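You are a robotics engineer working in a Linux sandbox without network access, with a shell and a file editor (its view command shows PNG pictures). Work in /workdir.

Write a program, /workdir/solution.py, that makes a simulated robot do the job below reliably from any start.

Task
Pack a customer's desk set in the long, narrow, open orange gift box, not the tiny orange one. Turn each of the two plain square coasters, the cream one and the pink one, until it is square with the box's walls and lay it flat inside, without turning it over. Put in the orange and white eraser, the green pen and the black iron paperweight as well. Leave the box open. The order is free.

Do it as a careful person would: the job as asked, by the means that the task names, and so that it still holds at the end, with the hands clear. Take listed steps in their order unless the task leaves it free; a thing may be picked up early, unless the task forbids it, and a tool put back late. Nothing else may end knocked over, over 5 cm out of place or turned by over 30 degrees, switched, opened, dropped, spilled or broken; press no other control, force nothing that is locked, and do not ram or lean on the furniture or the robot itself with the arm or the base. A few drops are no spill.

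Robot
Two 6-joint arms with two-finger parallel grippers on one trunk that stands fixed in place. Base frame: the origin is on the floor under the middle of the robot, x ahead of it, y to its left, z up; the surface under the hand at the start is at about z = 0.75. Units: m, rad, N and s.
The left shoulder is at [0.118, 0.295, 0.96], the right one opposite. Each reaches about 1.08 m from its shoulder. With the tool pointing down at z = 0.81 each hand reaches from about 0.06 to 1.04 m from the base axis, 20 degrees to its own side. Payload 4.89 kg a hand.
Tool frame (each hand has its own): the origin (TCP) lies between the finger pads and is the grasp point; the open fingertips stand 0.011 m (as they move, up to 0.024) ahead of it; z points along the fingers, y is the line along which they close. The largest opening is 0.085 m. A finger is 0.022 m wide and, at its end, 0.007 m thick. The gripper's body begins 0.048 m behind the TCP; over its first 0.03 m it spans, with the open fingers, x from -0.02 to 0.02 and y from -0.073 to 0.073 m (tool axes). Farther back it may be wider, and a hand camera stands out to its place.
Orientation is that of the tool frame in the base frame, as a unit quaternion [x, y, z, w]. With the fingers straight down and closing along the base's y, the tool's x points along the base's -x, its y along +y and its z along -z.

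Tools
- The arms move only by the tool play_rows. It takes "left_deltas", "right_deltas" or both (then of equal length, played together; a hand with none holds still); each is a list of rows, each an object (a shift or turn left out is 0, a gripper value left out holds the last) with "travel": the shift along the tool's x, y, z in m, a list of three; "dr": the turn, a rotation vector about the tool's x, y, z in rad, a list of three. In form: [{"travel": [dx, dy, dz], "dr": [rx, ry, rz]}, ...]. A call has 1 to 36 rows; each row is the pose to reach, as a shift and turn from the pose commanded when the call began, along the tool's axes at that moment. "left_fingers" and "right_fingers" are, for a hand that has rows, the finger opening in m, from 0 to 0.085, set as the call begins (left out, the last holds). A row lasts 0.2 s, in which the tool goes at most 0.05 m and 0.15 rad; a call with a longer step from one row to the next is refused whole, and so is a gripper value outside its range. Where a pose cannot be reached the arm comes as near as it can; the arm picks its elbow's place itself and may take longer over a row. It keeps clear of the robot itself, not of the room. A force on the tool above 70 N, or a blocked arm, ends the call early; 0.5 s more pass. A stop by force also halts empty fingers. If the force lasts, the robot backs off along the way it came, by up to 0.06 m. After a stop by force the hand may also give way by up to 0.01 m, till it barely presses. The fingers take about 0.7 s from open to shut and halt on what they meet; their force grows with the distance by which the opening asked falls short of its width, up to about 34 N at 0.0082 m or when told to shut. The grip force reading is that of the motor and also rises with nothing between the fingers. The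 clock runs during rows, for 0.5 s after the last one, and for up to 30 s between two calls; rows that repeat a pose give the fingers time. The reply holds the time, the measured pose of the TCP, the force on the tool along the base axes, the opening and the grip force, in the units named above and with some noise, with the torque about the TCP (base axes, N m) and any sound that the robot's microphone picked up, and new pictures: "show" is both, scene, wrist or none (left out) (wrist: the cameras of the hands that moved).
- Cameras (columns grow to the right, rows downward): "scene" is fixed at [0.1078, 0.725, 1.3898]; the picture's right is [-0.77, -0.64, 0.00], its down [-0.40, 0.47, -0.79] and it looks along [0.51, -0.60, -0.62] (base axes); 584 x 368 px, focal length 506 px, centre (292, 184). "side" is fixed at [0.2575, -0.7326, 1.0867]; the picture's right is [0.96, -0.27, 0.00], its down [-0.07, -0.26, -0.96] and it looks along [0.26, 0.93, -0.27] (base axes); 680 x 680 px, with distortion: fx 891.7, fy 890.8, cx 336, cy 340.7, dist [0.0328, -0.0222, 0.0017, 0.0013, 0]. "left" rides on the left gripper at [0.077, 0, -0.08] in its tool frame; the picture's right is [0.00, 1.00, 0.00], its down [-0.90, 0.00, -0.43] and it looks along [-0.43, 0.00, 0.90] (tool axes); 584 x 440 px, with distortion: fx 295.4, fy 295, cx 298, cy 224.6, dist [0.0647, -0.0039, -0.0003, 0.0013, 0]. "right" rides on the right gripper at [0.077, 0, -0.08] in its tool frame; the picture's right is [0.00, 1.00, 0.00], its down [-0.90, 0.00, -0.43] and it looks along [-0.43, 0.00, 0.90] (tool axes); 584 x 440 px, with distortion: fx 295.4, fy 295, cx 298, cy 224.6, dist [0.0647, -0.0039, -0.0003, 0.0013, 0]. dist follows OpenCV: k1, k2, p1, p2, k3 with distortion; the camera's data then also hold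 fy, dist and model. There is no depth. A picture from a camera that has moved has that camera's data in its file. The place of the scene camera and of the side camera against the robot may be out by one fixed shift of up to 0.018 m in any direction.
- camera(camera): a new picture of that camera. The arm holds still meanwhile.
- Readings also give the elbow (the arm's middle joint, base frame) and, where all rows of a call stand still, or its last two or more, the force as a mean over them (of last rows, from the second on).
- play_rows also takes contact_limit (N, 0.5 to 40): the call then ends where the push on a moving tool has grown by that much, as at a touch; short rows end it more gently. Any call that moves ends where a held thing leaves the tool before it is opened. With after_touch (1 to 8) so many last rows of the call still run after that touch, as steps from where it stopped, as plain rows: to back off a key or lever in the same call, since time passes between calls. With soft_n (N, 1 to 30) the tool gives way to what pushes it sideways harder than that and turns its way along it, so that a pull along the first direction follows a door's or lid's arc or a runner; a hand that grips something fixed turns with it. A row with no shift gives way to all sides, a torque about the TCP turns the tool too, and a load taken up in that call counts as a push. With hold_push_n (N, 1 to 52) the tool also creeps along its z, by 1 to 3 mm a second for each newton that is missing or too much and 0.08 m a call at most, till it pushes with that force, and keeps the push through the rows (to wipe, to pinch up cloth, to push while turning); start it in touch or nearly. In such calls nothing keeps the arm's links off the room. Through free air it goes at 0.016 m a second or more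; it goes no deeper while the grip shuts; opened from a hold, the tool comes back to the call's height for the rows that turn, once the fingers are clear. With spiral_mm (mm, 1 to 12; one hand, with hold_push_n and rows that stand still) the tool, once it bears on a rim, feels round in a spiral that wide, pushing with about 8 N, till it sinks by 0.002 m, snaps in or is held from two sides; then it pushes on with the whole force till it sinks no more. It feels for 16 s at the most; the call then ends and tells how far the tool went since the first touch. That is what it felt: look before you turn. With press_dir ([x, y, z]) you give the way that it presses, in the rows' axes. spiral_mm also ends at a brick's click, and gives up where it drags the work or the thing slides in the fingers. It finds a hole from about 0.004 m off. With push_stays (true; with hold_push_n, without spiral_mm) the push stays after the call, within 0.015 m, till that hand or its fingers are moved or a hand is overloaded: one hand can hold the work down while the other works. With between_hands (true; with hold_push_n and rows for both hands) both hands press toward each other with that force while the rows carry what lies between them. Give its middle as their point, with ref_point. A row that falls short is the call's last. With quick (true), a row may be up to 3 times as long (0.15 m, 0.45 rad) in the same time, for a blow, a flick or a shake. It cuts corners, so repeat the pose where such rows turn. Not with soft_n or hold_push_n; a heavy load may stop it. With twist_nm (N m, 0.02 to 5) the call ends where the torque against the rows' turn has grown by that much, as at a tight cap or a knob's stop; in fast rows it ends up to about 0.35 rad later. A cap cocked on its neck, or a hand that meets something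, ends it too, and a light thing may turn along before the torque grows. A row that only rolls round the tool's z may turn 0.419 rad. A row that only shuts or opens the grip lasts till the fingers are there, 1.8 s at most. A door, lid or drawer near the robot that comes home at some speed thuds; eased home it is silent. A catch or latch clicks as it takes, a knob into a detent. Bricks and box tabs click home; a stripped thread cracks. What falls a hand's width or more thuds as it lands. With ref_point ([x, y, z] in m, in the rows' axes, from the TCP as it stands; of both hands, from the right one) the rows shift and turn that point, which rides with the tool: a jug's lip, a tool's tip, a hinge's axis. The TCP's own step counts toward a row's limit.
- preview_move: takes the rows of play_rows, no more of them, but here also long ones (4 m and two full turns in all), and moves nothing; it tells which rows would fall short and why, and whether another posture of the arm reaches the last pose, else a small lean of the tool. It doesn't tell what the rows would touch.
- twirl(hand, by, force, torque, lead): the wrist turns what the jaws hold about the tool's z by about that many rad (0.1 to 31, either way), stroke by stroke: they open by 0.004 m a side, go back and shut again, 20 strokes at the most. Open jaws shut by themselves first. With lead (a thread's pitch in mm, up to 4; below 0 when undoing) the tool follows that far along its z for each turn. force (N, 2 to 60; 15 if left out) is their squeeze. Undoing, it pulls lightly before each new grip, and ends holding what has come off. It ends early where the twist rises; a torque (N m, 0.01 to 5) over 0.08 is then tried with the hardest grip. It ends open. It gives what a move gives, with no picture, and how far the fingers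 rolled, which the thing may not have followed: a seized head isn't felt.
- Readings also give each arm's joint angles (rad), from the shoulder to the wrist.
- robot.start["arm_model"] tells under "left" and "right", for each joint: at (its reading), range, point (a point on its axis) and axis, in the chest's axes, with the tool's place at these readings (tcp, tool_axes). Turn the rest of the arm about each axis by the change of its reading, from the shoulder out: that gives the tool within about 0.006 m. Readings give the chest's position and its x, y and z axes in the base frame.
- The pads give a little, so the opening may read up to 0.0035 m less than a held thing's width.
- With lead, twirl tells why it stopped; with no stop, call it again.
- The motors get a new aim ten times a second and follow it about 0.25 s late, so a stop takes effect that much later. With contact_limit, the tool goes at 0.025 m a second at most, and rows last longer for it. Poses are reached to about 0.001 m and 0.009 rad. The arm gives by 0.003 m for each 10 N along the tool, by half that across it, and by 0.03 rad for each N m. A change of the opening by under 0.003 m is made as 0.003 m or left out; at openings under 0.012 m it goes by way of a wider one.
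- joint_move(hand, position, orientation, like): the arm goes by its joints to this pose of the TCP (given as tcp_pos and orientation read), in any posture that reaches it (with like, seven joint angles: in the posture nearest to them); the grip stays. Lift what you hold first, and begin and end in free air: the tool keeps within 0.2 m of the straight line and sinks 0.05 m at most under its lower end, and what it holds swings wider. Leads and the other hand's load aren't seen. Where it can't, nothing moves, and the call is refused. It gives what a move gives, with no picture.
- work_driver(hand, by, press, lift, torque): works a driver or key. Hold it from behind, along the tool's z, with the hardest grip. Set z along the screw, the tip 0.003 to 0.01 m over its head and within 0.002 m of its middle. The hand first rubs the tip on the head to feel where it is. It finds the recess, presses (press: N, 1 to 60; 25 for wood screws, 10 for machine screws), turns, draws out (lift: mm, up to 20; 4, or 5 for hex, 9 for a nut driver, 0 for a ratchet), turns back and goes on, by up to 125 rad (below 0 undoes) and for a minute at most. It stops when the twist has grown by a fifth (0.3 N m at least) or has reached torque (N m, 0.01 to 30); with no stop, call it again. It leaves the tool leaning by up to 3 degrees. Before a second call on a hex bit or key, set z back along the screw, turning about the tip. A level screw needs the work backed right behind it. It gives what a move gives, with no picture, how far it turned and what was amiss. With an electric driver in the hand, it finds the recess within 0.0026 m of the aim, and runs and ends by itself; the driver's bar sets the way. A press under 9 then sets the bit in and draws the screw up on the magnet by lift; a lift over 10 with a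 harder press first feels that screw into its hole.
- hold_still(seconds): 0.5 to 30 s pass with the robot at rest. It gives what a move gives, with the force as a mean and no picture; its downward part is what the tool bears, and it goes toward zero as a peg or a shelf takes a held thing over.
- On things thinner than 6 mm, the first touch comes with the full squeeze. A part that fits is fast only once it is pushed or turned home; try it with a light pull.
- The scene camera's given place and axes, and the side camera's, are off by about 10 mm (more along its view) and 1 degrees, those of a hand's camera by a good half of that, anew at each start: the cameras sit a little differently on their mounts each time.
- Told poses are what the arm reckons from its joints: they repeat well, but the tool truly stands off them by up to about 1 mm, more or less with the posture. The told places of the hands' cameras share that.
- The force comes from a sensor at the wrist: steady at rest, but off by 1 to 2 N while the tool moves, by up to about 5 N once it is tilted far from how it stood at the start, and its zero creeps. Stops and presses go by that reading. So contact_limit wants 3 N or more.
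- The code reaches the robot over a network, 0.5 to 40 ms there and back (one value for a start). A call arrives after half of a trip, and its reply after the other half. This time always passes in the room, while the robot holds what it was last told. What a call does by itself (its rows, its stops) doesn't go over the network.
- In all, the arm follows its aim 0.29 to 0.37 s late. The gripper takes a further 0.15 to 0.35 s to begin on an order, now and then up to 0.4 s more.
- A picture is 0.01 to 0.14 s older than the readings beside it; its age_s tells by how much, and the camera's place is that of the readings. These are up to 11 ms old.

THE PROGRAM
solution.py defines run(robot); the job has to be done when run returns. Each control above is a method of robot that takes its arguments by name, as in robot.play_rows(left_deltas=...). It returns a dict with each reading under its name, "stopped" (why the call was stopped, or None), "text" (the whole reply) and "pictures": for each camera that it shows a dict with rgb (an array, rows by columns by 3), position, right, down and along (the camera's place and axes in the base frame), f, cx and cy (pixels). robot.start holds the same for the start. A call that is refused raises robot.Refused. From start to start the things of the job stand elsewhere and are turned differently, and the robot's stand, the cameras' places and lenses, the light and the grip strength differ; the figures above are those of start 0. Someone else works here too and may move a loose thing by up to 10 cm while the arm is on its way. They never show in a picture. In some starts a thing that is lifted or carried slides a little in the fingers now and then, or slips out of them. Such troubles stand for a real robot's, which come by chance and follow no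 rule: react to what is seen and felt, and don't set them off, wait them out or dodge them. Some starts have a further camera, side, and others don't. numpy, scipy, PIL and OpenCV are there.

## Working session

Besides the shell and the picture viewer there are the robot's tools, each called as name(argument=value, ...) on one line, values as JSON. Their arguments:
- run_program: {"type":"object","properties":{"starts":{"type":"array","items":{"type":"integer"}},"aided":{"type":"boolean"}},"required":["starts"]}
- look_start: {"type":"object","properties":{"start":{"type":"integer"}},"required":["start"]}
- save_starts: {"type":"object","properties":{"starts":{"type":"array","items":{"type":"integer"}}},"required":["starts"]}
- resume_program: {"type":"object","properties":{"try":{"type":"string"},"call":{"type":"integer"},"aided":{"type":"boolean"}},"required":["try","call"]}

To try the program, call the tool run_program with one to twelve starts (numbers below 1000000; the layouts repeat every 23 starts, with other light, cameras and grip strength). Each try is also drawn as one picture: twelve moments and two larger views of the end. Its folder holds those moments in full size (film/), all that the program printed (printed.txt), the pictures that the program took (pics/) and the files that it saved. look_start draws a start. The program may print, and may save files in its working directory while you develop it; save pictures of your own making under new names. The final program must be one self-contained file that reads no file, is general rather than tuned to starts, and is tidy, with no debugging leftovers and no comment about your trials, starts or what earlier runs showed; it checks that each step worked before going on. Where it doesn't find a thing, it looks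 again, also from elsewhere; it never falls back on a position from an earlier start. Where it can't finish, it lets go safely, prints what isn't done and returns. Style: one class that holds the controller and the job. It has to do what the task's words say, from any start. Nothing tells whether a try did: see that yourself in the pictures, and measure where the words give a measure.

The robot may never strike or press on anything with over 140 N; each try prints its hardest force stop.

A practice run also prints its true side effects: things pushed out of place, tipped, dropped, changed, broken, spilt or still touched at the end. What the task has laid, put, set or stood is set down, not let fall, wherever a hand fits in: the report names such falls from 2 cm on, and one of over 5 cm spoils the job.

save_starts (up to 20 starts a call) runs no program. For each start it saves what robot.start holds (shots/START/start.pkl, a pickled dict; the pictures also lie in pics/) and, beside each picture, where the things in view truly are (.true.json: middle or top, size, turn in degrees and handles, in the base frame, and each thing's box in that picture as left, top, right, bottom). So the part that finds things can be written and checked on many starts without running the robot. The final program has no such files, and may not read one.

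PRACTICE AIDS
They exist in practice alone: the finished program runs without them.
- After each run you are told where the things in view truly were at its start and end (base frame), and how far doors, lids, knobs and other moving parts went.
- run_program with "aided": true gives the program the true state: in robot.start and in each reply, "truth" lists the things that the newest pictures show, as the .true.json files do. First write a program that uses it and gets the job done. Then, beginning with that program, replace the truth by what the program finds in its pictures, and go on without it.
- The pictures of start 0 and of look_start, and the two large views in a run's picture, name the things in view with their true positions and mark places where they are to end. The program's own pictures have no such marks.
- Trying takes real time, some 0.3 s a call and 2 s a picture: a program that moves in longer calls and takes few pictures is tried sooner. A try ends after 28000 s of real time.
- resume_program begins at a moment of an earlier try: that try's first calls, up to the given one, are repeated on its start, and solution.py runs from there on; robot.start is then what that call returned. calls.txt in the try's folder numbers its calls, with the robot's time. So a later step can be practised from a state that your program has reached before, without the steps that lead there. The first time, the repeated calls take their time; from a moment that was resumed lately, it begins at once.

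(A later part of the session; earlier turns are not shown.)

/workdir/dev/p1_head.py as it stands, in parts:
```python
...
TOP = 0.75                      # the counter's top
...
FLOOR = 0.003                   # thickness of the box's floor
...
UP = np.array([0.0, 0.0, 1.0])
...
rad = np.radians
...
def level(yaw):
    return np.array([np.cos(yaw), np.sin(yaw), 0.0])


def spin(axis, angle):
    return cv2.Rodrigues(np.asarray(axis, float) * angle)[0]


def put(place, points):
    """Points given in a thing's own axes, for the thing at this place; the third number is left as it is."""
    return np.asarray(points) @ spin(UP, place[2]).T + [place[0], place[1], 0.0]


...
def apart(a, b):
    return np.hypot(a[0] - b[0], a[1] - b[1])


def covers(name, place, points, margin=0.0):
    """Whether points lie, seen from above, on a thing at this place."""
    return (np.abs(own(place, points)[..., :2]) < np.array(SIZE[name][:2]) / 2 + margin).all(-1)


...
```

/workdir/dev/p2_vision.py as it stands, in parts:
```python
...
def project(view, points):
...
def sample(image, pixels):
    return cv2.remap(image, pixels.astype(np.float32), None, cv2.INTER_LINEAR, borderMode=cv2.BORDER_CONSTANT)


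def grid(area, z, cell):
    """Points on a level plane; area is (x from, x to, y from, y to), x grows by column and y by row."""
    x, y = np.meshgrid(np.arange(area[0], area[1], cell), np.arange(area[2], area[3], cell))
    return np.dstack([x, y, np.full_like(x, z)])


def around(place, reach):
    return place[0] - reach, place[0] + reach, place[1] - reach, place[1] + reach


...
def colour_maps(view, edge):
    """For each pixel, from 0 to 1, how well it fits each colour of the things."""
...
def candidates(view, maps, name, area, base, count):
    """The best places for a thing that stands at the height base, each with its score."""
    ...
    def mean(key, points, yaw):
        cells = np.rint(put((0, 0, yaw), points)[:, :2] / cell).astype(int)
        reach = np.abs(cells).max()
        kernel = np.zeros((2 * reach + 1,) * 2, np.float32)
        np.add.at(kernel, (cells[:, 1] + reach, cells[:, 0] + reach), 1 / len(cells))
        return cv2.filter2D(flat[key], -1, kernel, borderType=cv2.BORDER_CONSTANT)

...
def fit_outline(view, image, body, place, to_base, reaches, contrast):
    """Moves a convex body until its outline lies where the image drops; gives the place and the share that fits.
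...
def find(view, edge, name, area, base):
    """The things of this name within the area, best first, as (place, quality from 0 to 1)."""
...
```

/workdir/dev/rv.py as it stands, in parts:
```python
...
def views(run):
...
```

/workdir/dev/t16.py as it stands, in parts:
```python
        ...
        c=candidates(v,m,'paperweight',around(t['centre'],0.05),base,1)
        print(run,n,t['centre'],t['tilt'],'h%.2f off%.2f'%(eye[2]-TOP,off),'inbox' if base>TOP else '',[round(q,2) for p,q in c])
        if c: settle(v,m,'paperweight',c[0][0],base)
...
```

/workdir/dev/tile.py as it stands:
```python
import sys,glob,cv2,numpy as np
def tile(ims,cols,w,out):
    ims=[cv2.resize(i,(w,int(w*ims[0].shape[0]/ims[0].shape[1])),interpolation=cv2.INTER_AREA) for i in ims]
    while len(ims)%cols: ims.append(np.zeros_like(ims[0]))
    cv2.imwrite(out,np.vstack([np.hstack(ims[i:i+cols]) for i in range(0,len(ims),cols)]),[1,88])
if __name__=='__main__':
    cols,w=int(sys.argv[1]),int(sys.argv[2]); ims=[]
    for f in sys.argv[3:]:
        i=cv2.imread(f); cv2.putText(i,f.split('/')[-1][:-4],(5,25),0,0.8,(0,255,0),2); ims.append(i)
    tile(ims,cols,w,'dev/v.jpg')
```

View /workdir/dev/v.jpg

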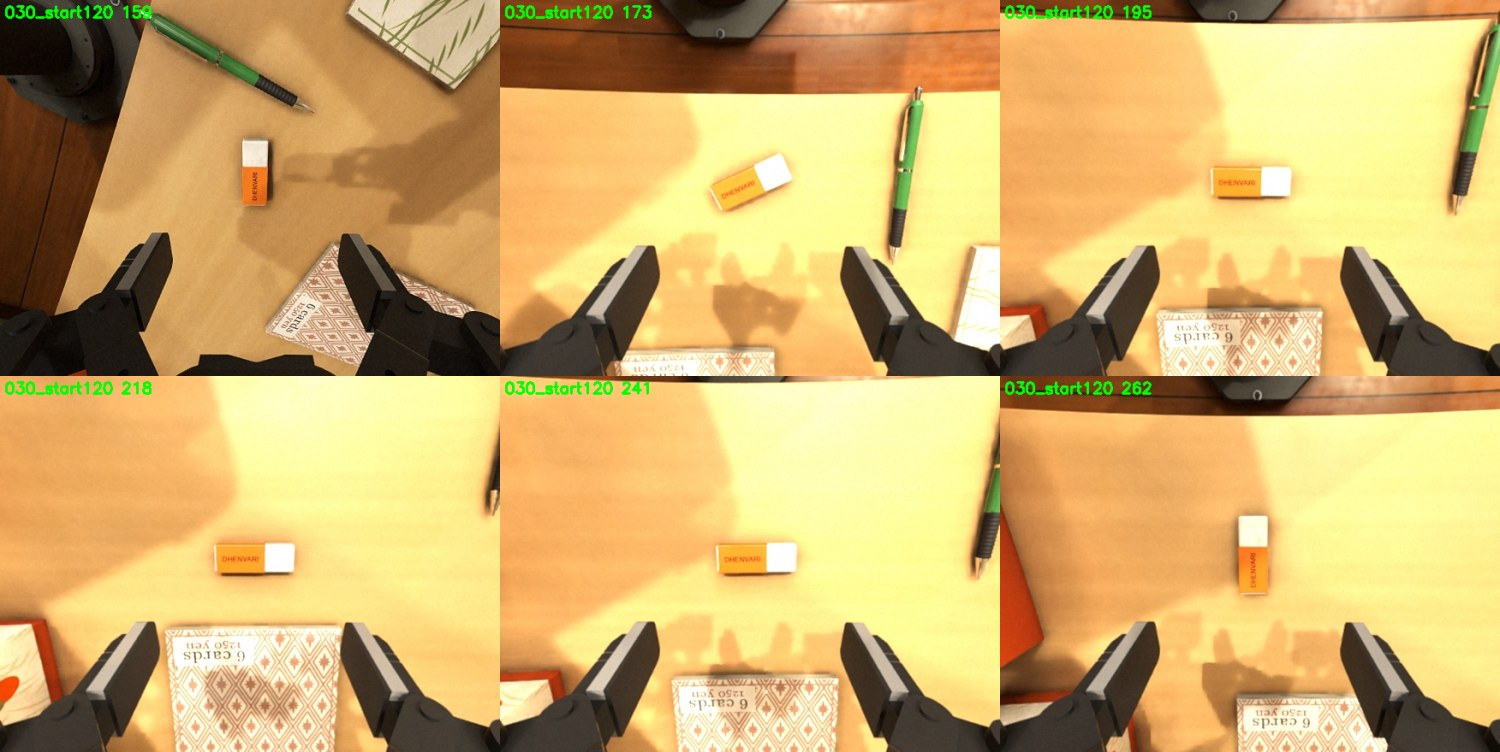

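```bash
cd /workdir/dev; ls ../runs | tr '\n' ' '; cat t14.py t15.py | head -60
```

```text
003_start0 004_start0 005_start0 005_start12 005_start13 005_start14 008_start0 009_start0 010_start1 010_start12 010_start14 010_start2 011_start26 011_start27 011_start28 011_start29 011_start30 011_start31 011_start32 011_start33 011_start34 011_start36 011_start37 011_start38 012_start28 013_start28 014_start28 015_start26 015_start28 015_start35 015_start37 016_start35 016_start39 016_start40 016_start41 016_start42 016_start43 016_start44 016_start45 017_start46 017_start47 017_start48 017_start49 017_start50 017_start51 017_start52 017_start53 017_start54 017_start55 018_start56 018_start57 018_start59 018_start60 018_start61 018_start63 019_start49 020_start49 021_start47 022_start47 023_start100 023_start101 023_start102 023_start103 023_start104 023_start105 023_start106 023_start107 023_start108 023_start109 023_start110 023_start111 024_start100 024_start101 024_start111 025_start111 026_start111 027_start111 028_start111 029_start101 030_start112 030_start113 030_start114 030_start115 030_start116 030_start117 030_start118 030_start119 030_start120 030_start121 030_start122 030_start123 from rv import *
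R=pickle.load(open('er.pkl','rb'))
def crop(run,n,p,txt):
    v=views(run)[n].make()
    if p is None:
        t=v.d['truth']['eraser']; p=np.array([*t['centre'][:2],rad(t['yaw'])])
    g=put(p,grid((-0.06,0.06,-0.04,0.04),TOP+0.012,0.0004)); i=sample(v.rgb,project(v,g))[...,::-1].copy()
    cv2.putText(i,f'{run[:3]}_{run[9:]} {n} {txt}',(3,14),0,0.45,(255,0,0),1); return i
F=sorted([r for r in R if r[2]=='F'],key=lambda r:-r[3]); seen=set(); ims=[]
for r in F:
    k=(r[0],round(r[4][0],2))
    if k in seen: continue
    seen.add(k); ims.append(crop(r[0],r[1],r[4],'q%.2f'%r[3]))
    if len(ims)==18: break
T=sorted([r for r in R if r[2]=='T' and r[4]<0.23],key=lambda r:r[5])
for r in T[:10]+T[-2:]: ims.append(crop(r[0],r[1],None,'q%.2f L%.2f d%.2f'%(r[3],r[5],r[4])))
tile(ims,6,300,'v.jpg')
from rv import *
import re
S=[]
for f in sorted(glob.glob('/workdir/runs/*/views.pkl')):
    run=f.split('/')[-2]
    if run[:3] not in('011','015','016','024','030'): continue
    V=views(run); ns=[n for n,d in V.items() if d.opening>0.08 and d.box is not None and all(k in d.truth and covers('box',d.box,d.truth[k]['centre']) for k in('pen','eraser','iron paperweight'))]
    if ns: S.append((run,ns[0]))
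pickle.dump(S,open('inbox.pkl','wb'))
for run,n in S[::2]:
    v=views(run)[n].make(); T=v.d['truth']; pl=lambda k:np.array([*T[k]['centre'][:2],rad(T[k]['yaw'])])
    tint=cv2.GaussianBlur(ramp(v.red,0.45,0.8),(0,0),20); w,l=wood(v,v.front[0])
    def st(place,pts,z):
        u=project(v,put(place,pts)[None]+z*UP); return np.percentile(sample(v.red,u),(20,80)).round(2),round(float(l-np.median(sample(v.light,u))),2),round(float(sample(tint,u).mean()),2)
    print(run[:3],run[9:],'pw',*st(pl('iron paperweight'),patch(*[(-.024,.024)]*2,True),0.765),'| pen',*st(pl('pen'),patch((-.05,.015),(-.002,.002)),0.764),'| floor',*st(v.d['box'],patch((-.02,-.005),(.02,.04)),0.753))
```

```bash
cd /workdir/dev; cat > t18.py <<'E'
from rv import *
R=[]
for f in sorted(glob.glob('/workdir/runs/*/views.pkl')):
    run=f.split('/')[-2]
    if run[:3]<'010': continue
    try: V=views(run)
    except Exception as e: continue
    k=0
    for n,d in V.items():
        t=d.truth.get('eraser')
        if not t or d.opening<0.08 or not hasattr(d,'box') or d.box is None: continue
        eye=d.told[0]; dist=np.linalg.norm(eye-t['centre'])
        if dist>0.24: continue
        v=d.make(); base=TOP+FLOOR*covers('box',d.box,t['centre'])
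        c=find(v,v.front[0],'eraser',around(t['centre'],0.04),base)
        if not c or c[0][1]<0.25: continue
        p=c[0][0]
        strip=project(v,put(p,grid((-0.024,0.002,-0.002,0.0021),base+0.012,0.0005)))
        side=project(v,put(p,np.vstack([grid((-0.024,0.002,-0.008,-0.0059),base+0.012,0.0005),grid((-0.024,0.002,0.006,0.0081),base+0.012,0.0005)])))
        g=v.light-v.red
        a=np.ptp(np.percentile(sample(v.light,strip),(10,90))); b=np.ptp(np.percentile(sample(g,strip),(10,90))); c2=np.ptp(np.percentile(sample(v.red,strip),(10,90)))
        d2=np.median(sample(g,side))-np.mean(sample(g,strip))
        R.append((run,n,t['tilt'],round(dist,2),a,b,c2,d2,float(np.median(sample(v.rgb,strip)[...,0])),base>TOP))
        k+=1
        if k>=6: break
pickle.dump(R,open('lab.pkl','wb'))
for r in sorted(R,key=lambda r:(r[2]>30,r[5])): print(*['%.2f'%x if isinstance(x,(float,np.floating)) else x for x in r])
E
timeout 570 python3 t18.py
```

```text
029_start101 76 0 0.20 0.02 0.07 0.04 -0.09 205.00 False
028_start111 33 0 0.20 0.02 0.08 0.06 -0.25 211.00 False
030_start120 170 0 0.20 0.04 0.24 0.21 0.23 249.00 False
010_start14 284 0 0.22 0.04 0.24 0.21 0.15 252.00 False
030_start113 179 0 0.22 0.20 0.25 0.08 0.22 167.00 False
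030_start117 296 0 0.22 0.16 0.26 0.11 0.24 223.00 False
030_start118 182 0 0.22 0.20 0.26 0.06 0.21 209.00 False
015_start37 172 0 0.22 0.18 0.26 0.14 0.17 173.00 False
011_start29 194 0 0.21 0.19 0.27 0.09 0.25 193.00 False
030_start120 173 0 0.20 0.04 0.27 0.23 0.22 250.00 False
011_start27 176 0 0.21 0.17 0.28 0.11 0.26 217.00 False
011_start37 156 0 0.22 0.20 0.28 0.14 0.16 177.00 False
030_start114 158 0 0.21 0.19 0.28 0.11 0.24 186.00 False
018_start59 272 0 0.24 0.19 0.28 0.10 0.25 192.00 False
011_start34 143 0 0.22 0.16 0.28 0.18 0.18 220.00 False
030_start122 157 0 0.22 0.21 0.28 0.10 0.21 163.00 False
030_start120 195 0 0.20 0.06 0.28 0.23 0.13 254.00 False
016_start41 155 0 0.22 0.20 0.29 0.10 0.23 156.00 False
029_start101 80 0 0.21 0.21 0.29 0.09 0.25 170.00 False
030_start116 158 0 0.21 0.22 0.29 0.08 0.22 176.00 False
010_start2 154 0 0.21 0.20 0.30 0.12 0.25 169.00 False
011_start30 143 0 0.22 0.23 0.30 0.11 0.21 161.00 False
018_start59 195 0 0.22 0.20 0.30 0.10 0.26 189.50 False
024_start100 199 0 0.21 0.22 0.30 0.09 0.24 189.00 False
018_start59 296 0 0.24 0.19 0.30 0.10 0.25 194.00 False
016_start44 164 0 0.22 0.20 0.30 0.11 0.27 171.00 False
016_start44 150 0 0.22 0.23 0.30 0.09 0.32 177.00 False
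018_start59 237 0 0.22 0.22 0.31 0.11 0.26 198.00 False
015_start35 416 0 0.21 0.25 0.31 0.07 0.19 196.00 False
030_start119 199 0 0.22 0.22 0.31 0.09 0.26 172.50 False
024_start111 150 0 0.22 0.22 0.31 0.11 0.27 178.00 False
018_start59 213 0 0.22 0.21 0.32 0.11 0.26 190.00 False
030_start112 168 0 0.22 0.21 0.32 0.14 0.23 176.00 False
011_start36 170 0 0.22 0.22 0.32 0.11 0.27 177.00 False
018_start61 94 0 0.22 0.21 0.32 0.12 0.28 179.50 False
018_start56 195 0 0.22 0.21 0.32 0.14 0.23 191.50 False
030_start120 159 0 0.22 0.21 0.32 0.13 0.30 191.00 False
011_start33 144 0 0.22 0.24 0.32 0.10 0.25 170.00 False
016_start43 153 0 0.22 0.23 0.33 0.11 0.23 168.00 False
011_start38 174 0 0.21 0.22 0.33 0.11 0.26 178.00 False
011_start32 196 0 0.22 0.24 0.33 0.11 0.26 174.50 False
016_start42 205 0 0.21 0.23 0.33 0.12 0.18 216.00 False
015_start28 165 0 0.22 0.23 0.34 0.12 0.29 140.00 False
016_start35 161 0 0.22 0.27 0.34 0.07 0.20 205.00 False
016_start45 154 0 0.21 0.23 0.34 0.14 0.31 183.00 False
010_start1 155 0 0.21 0.24 0.34 0.10 0.24 172.00 False
011_start26 222 0 0.21 0.26 0.35 0.10 0.23 167.00 False
010_start1 165 0 0.22 0.25 0.35 0.11 0.24 148.00 False
016_start42 190 0 0.22 0.24 0.35 0.14 0.22 211.00 False
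015_start26 153 0 0.21 0.25 0.35 0.10 0.23 180.00 False
011_start31 145 0 0.21 0.25 0.36 0.12 0.23 213.50 False
030_start120 202 0 0.22 0.24 0.36 0.13 0.28 211.00 False
030_start121 172 0 0.22 0.25 0.36 0.14 0.31 162.00 False
018_start63 194 0 0.22 0.25 0.37 0.15 0.29 178.00 False
030_start123 148 0 0.22 0.27 0.37 0.11 0.24 167.00 False
018_start57 195 0 0.22 0.26 0.37 0.15 0.22 184.00 False
028_start111 36 0 0.22 0.26 0.37 0.13 0.28 181.00 False
018_start60 194 0 0.22 0.27 0.37 0.15 0.21 175.00 False
010_start12 141 0 0.21 0.29 0.38 0.10 0.23 174.00 False
016_start40 141 0 0.21 0.26 0.39 0.15 0.24 158.00 False
011_start32 182 0 0.22 0.30 0.39 0.11 0.24 160.00 False
030_start115 147 0 0.22 0.26 0.39 0.16 0.27 193.00 False
010_start1 162 0 0.21 0.30 0.40 0.10 0.23 149.00 False
016_start39 156 0 0.22 0.30 0.41 0.12 0.27 141.00 False
030_start120 180 0 0.22 0.30 0.42 0.16 0.26 183.50 False
016_start42 173 0 0.22 0.25 0.43 0.18 0.19 224.00 False
024_start101 173 0 0.21 0.33 0.46 0.14 0.25 162.00 False
024_start111 138 0 0.22 0.34 0.55 0.20 0.27 173.00 False
018_start59 42 0 0.21 5.31 4.57 0.74 -1.08 0.00 False
018_start56 213 177 0.21 0.01 0.02 0.02 -0.01 227.00 False
018_start56 251 180 0.24 0.01 0.02 0.01 -0.01 231.00 True
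029_start101 59 90 0.19 0.01 0.03 0.03 0.00 204.00 False
029_start101 42 180 0.20 0.02 0.05 0.04 -0.07 228.00 False
018_start60 271 180 0.24 0.04 0.08 0.03 -0.00 228.00 False
029_start101 25 90 0.19 0.18 0.31 0.14 -0.03 209.00 False
018_start63 331 90 0.22 0.27 0.39 0.12 -0.00 172.00 False
018_start63 251 90 0.22 0.30 0.41 0.11 -0.01 183.00 False
```

```bash
cd /workdir; grep -n "camera\|label\|find er" runs/029_start101/log.txt | head -40 | cut -c1-160; ls runs/029_start101/pics | head -40 | tr '\n' ' '; python3 dev/rv.py 3 500 029_start101:25,76 028_start111:33 018_start63:331,251 010_start14:284
```

```text
6:  #3 camera right box[0.549, -0.33, 0.778] y-119 t0 cream[0.572, -0.288, 0.754] y62 t0 pink[0.572, -0.288, 0.756] y152 t0 pen[0.773, 0.122, 0.755] y-170 t0 er
7:   find eraser [ 0.5628 -0.1912  5.8228] q0.84 err(0.8 0.8 -0.4)
8:   label 0.05
15:  #6 camera right
22:  #11 camera left
23:   find eraser [ 0.5625 -0.1901  5.835 ] q0.67 err(0.5 1.9 0.3) [ 0.6837 -0.2784  5.1277] q0.08 err(121.7 -86.4 -40.2)
41:  #25 camera right eraser[0.572, -0.031, 0.761] y0 t90
42:   find eraser [ 0.5722 -0.0314  0.0133] q0.89 err(0.2 -0.4 0.8)
43:   label 0.02
65:  #42 camera right eraser[0.572, -0.037, 0.756] y0 t180
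66:   find eraser [ 0.5721 -0.0372  0.0157] q0.91 err(0.1 -0.2 0.9)
67:   label 0.01
89:  #59 camera right eraser[0.572, -0.045, 0.761] y1 t90
90:   find eraser [ 0.5725 -0.0457  0.0301] q0.92 err(0.5 -0.7 0.7)
91:   label 0.02
113:  #76 camera right eraser[0.571, -0.049, 0.756] y-2 t0
114:   find eraser [ 0.5715 -0.0485  6.2647] q0.90 err(0.5 0.5 0.9)
115:   label 0.22
121:  #80 camera left
122:   find eraser [ 0.5734 -0.0483 -0.0204] q0.93 err(2.4 0.7 0.8)
133:  #88 camera left eraser[0.572, -0.287, 0.835] y-74 t1
148:  #96 camera right eraser[0.573, -0.288, 0.763] y-75 t0
157:  #99 camera right
163:  #103 camera left
169:  #107 camera right
175:  #111 camera left
181:  #115 camera right
189:  #119 camera left
202:  #128 camera left pen[0.549, -0.33, 0.832] y94 t1
218:  #137 camera right pen[0.548, -0.331, 0.761] y93 t4
208_right.json 208_right.png 211_right.json 211_right.png 214_right.json 214_right.png 220_left.json 220_left.png 235_right.json 235_right.png 254_right.json 254_right.png 273_right.json 273_right.png 292_right.json 292_right.png 296_left.json 296_left.png 305_left.json 305_left.png 313_right.json 313_right.png 316_right.json 316_right.png 321_left.json 321_left.png 325_right.json 325_right.png 329_left.json 329_left.png 334_right.json 334_right.png 338_left.json 338_left.png 347_left.json 347_left.png 357_right.json 357_right.png 
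```

View /workdir/dev/v.jpg

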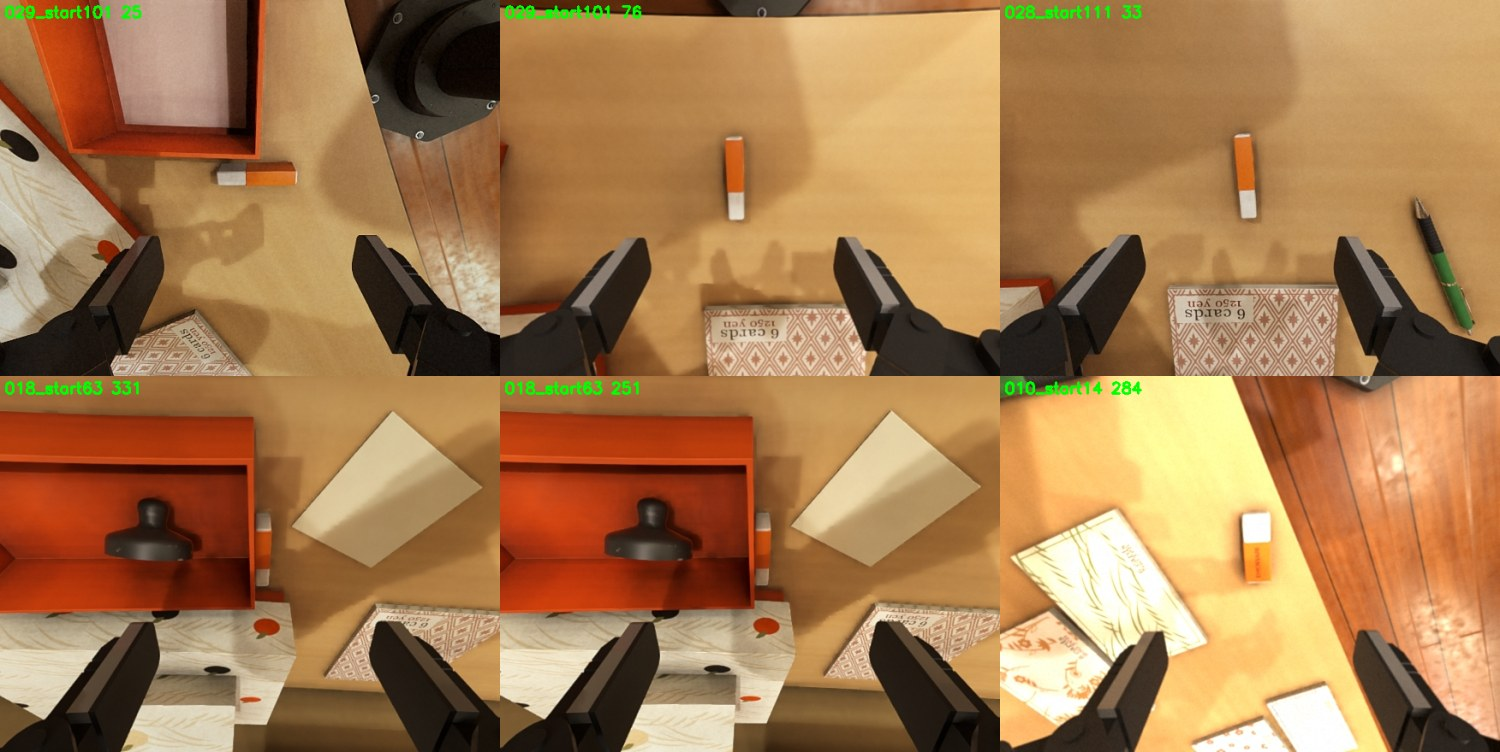

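```bash
cd /workdir/dev; cat > t19.py <<'E'
from rv import *
def ring(r,hs): return np.array([r*level(a)+z*UP for a in np.arange(0,2*np.pi,np.pi/10) for z in hs])
rim=ring(0.028,(0.001,0.012)); knob=ring(0.0095,(0.036,))[::2]
top=(np.vstack([rim,knob])-0.006*UP)@spin((0,1,0),rad(127)).T+0.0244*UP
print(top[:,2].min(), top[:,2].max(), top[:,0].min(), top[:,0].max())
ims=[]
def fits(v,m,p,base):
    f=lambda body,pl: fit_outline(v,m['dark'],body,pl,lambda at,pts:put(at,pts)+base*UP,(0.008,0.004,0.003),0.3)
    return f(rim,p), max((f(top,p+[0,0,a]) for a in rad(np.arange(0,360,30))),key=lambda r:r[1])
for run in ['030_start117','018_start56','018_start57','018_start60','018_start63','030_start119','030_start120','030_start122','030_start113']:
    V=views(run); k=0; seen=set()
    for n,d in V.items():
        t=d.truth.get('iron paperweight')
        if not t or d.opening<0.08 or n<60 and run<'03' and t['tilt']<20: continue
        if run>'03' and n<130: continue
        eye=d.told[0]; off=apart(eye,t['centre'])/(eye[2]-TOP)
        key=tuple(eye.round(2))
        if off>0.6 or key in seen: continue
        seen.add(key); v=d.make(); m=colour_maps(v,v.front[0]); base=TOP+FLOOR*covers('box',d.box,t['centre'])
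        c=candidates(v,m,'paperweight',around(t['centre'],0.05),base,1)
        s=''
        if c:
            a,b=fits(v,m,c[0][0],base); s='score %.2f up %.2f toppled %.2f %s'%(c[0][1],a[1],b[1],b[0])
            if t['tilt']>20:
                i=v.rgb[...,::-1].copy(); u=project(v,put(b[0],top)+base*UP); i=cv2.resize(i,None,fx=3,fy=3)
                cv2.polylines(i,[cv2.convexHull(((u+0.5)*3).astype(np.int32))],True,(0,255,0),1)
                x,y=(u.mean(0)*3).astype(int); i=np.pad(i,((150,150),(150,150),(0,0)))[y:y+300,x:x+300].copy(); cv2.putText(i,'%s %d %.2f %.2f'%(run[9:],n,a[1],b[1]),(3,16),0,0.55,(255,255,0),2); ims.append(i)
        print(run,n,t['centre'],t['yaw'],t['tilt'],'h%.2f off%.2f'%(eye[2]-TOP,off),'inbox' if base>TOP else '',s)
        k+=1
        if k>4: break
tile(ims,6,300,'v.jpg')
E
python3 t19.py
```

```text
-0.0015726844202364858 0.049770869397084444 -0.02084399819849382 0.02967630802136324
030_start117 137 [0.74, 0.188, 0.77] -26.0 0 h0.21 off0.53  score 0.91 up 1.00 toppled 0.54 [0.7324 0.186  0.7217]
030_start117 145 [0.739, 0.188, 0.77] -26.0 0 h0.33 off0.34  score 0.84 up 1.00 toppled 0.78 [0.7317 0.1886 0.0002]
030_start117 159 [0.645, -0.126, 0.766] -6.0 127 h0.35 off0.29  score 0.79 up 0.46 toppled 0.67 [ 0.6453 -0.1162  4.7729]
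030_start117 162 [0.645, -0.126, 0.766] -6.0 127 h0.35 off0.46  score 0.98 up 0.78 toppled 0.85 [ 0.6443 -0.1148  4.9849]
030_start117 167 [0.645, -0.126, 0.766] -6.0 127 h0.21 off0.50  score 0.86 up 0.28 toppled 0.75 [ 0.6449 -0.1136  4.7644]
018_start56 56 [0.599, -0.253, 0.769] 113.0 127 h0.35 off0.04 inbox score 0.44 up 0.38 toppled 0.40 [ 0.6073 -0.2416  5.0666]
018_start56 67 [0.599, -0.253, 0.769] 113.0 127 h0.35 off0.15 inbox 
018_start56 83 [0.599, -0.253, 0.769] 113.0 127 h0.33 off0.18 inbox 
018_start56 91 [0.599, -0.253, 0.769] 113.0 127 h0.27 off0.08 inbox 
018_start56 102 [0.599, -0.253, 0.769] 113.0 127 h0.27 off0.25 inbox 
018_start57 56 [0.599, -0.185, 0.769] -107.0 127 h0.35 off0.05 inbox score 0.64 up 0.45 toppled 0.60 [ 0.6097 -0.1795  3.5134]
018_start57 59 [0.599, -0.185, 0.769] -107.0 127 h0.35 off0.53 inbox score 0.68 up 0.43 toppled 0.32 [ 0.5993 -0.1982  5.7553]
018_start57 67 [0.599, -0.185, 0.769] -107.0 127 h0.35 off0.19 inbox score 0.51 up 0.37 toppled 0.48 [ 0.6114 -0.1756  2.5674]
018_start57 83 [0.599, -0.185, 0.769] -107.0 127 h0.33 off0.38 inbox 
018_start57 91 [0.599, -0.185, 0.769] -107.0 127 h0.27 off0.05 inbox score 0.51 up 0.28 toppled 0.53 [ 0.6106 -0.1798  3.5798]
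018_start60 53 [0.682, -0.204, 0.766] -57.0 127 h0.35 off0.23  score 0.78 up 0.30 toppled 0.76 [ 0.69   -0.1955  3.9976]
018_start60 64 [0.682, -0.204, 0.766] -57.0 127 h0.35 off0.42  score 0.69 up 0.37 toppled 0.87 [ 0.6893 -0.1962  3.9897]
018_start60 80 [0.682, -0.204, 0.766] -57.0 127 h0.33 off0.17  score 0.81 up 0.24 toppled 0.69 [ 0.6899 -0.1949  4.0303]
018_start60 88 [0.682, -0.204, 0.766] -57.0 127 h0.27 off0.34  score 0.61 up 0.28 toppled 0.72 [ 0.6896 -0.1962  3.9825]
018_start60 99 [0.682, -0.204, 0.766] -57.0 127 h0.27 off0.59  score 0.65 up 0.28 toppled 0.56 [ 0.6888 -0.1973  3.9976]
018_start63 55 [0.604, -0.187, 0.769] -6.0 127 h0.35 off0.04 inbox score 0.41 up 0.33 toppled 0.45 [ 0.6175 -0.1865  3.1223]
018_start63 58 [0.604, -0.187, 0.769] -6.0 127 h0.35 off0.56 inbox score 0.45 up 0.13 toppled 0.27 [ 0.6141 -0.1888  2.6359]
018_start63 66 [0.604, -0.187, 0.769] -6.0 127 h0.35 off0.25 inbox 
018_start63 74 [0.604, -0.187, 0.769] -6.0 127 h0.33 off0.58 inbox 
018_start63 82 [0.604, -0.187, 0.769] -6.0 127 h0.33 off0.25 inbox 
030_start119 159 [0.631, 0.054, 0.77] 118.0 0 h0.35 off0.20  score 0.84 up 1.00 toppled 0.66 [0.6271 0.0534 0.9877]
030_start119 163 [0.631, 0.054, 0.77] 118.0 0 h0.21 off0.52  score 0.93 up 1.00 toppled 0.54 [0.6228 0.0524 0.7182]
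030_start119 172 [0.627, 0.054, 0.77] 118.0 0 h0.35 off0.06  score 0.86 up 0.93 toppled 0.67 [0.627  0.0548 1.5771]
030_start119 176 [0.627, 0.054, 0.77] 118.0 0 h0.21 off0.51  score 0.93 up 1.00 toppled 0.57 [0.6187 0.0568 5.6082]
030_start119 186 [0.613, 0.038, 0.77] 116.0 0 h0.35 off0.16  score 0.85 up 0.91 toppled 0.75 [0.6128 0.0354 1.4966]
030_start120 137 [0.794, 0.259, 0.77] 57.0 0 h0.21 off0.52  score 0.89 up 1.00 toppled 0.57 [0.7864 0.256  0.7294]
030_start120 155 [0.48, -0.243, 0.773] 89.0 0 h0.31 off0.12 inbox score 0.97 up 0.87 toppled 0.67 [ 0.4827 -0.2435  3.377 ]
030_start120 282 [0.48, -0.243, 0.773] 89.0 0 h0.31 off0.12 inbox score 0.97 up 0.80 toppled 0.67 [ 0.4825 -0.2419  2.7587]
030_start122 135 [0.838, 0.257, 0.77] 166.0 0 h0.21 off0.54  score 0.89 up 1.00 toppled 0.52 [0.8302 0.2532 0.7348]
030_start122 153 [0.521, -0.336, 0.773] 107.0 0 h0.31 off0.15 inbox score 0.81 up 0.59 toppled 0.55 [ 0.5265 -0.336   3.2902]
030_start122 198 [0.521, -0.336, 0.773] 107.0 0 h0.35 off0.13 inbox score 0.74 up 0.63 toppled 0.55 [ 0.5281 -0.3355  3.6522]
030_start122 209 [0.521, -0.336, 0.773] 107.0 0 h0.35 off0.25 inbox score 0.74 up 0.91 toppled 0.74 [ 0.5204 -0.3316  5.0224]
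030_start122 225 [0.521, -0.336, 0.773] 107.0 0 h0.33 off0.48 inbox 
030_start113 158 [0.845, 0.233, 0.77] 44.0 0 h0.21 off0.55  score 0.93 up 1.00 toppled 0.50 [0.8361 0.2348 5.4562]
030_start113 175 [0.54, -0.235, 0.773] 112.0 0 h0.31 off0.13 inbox score 0.93 up 0.80 toppled 0.53 [ 0.5404 -0.2297  4.2469]
```

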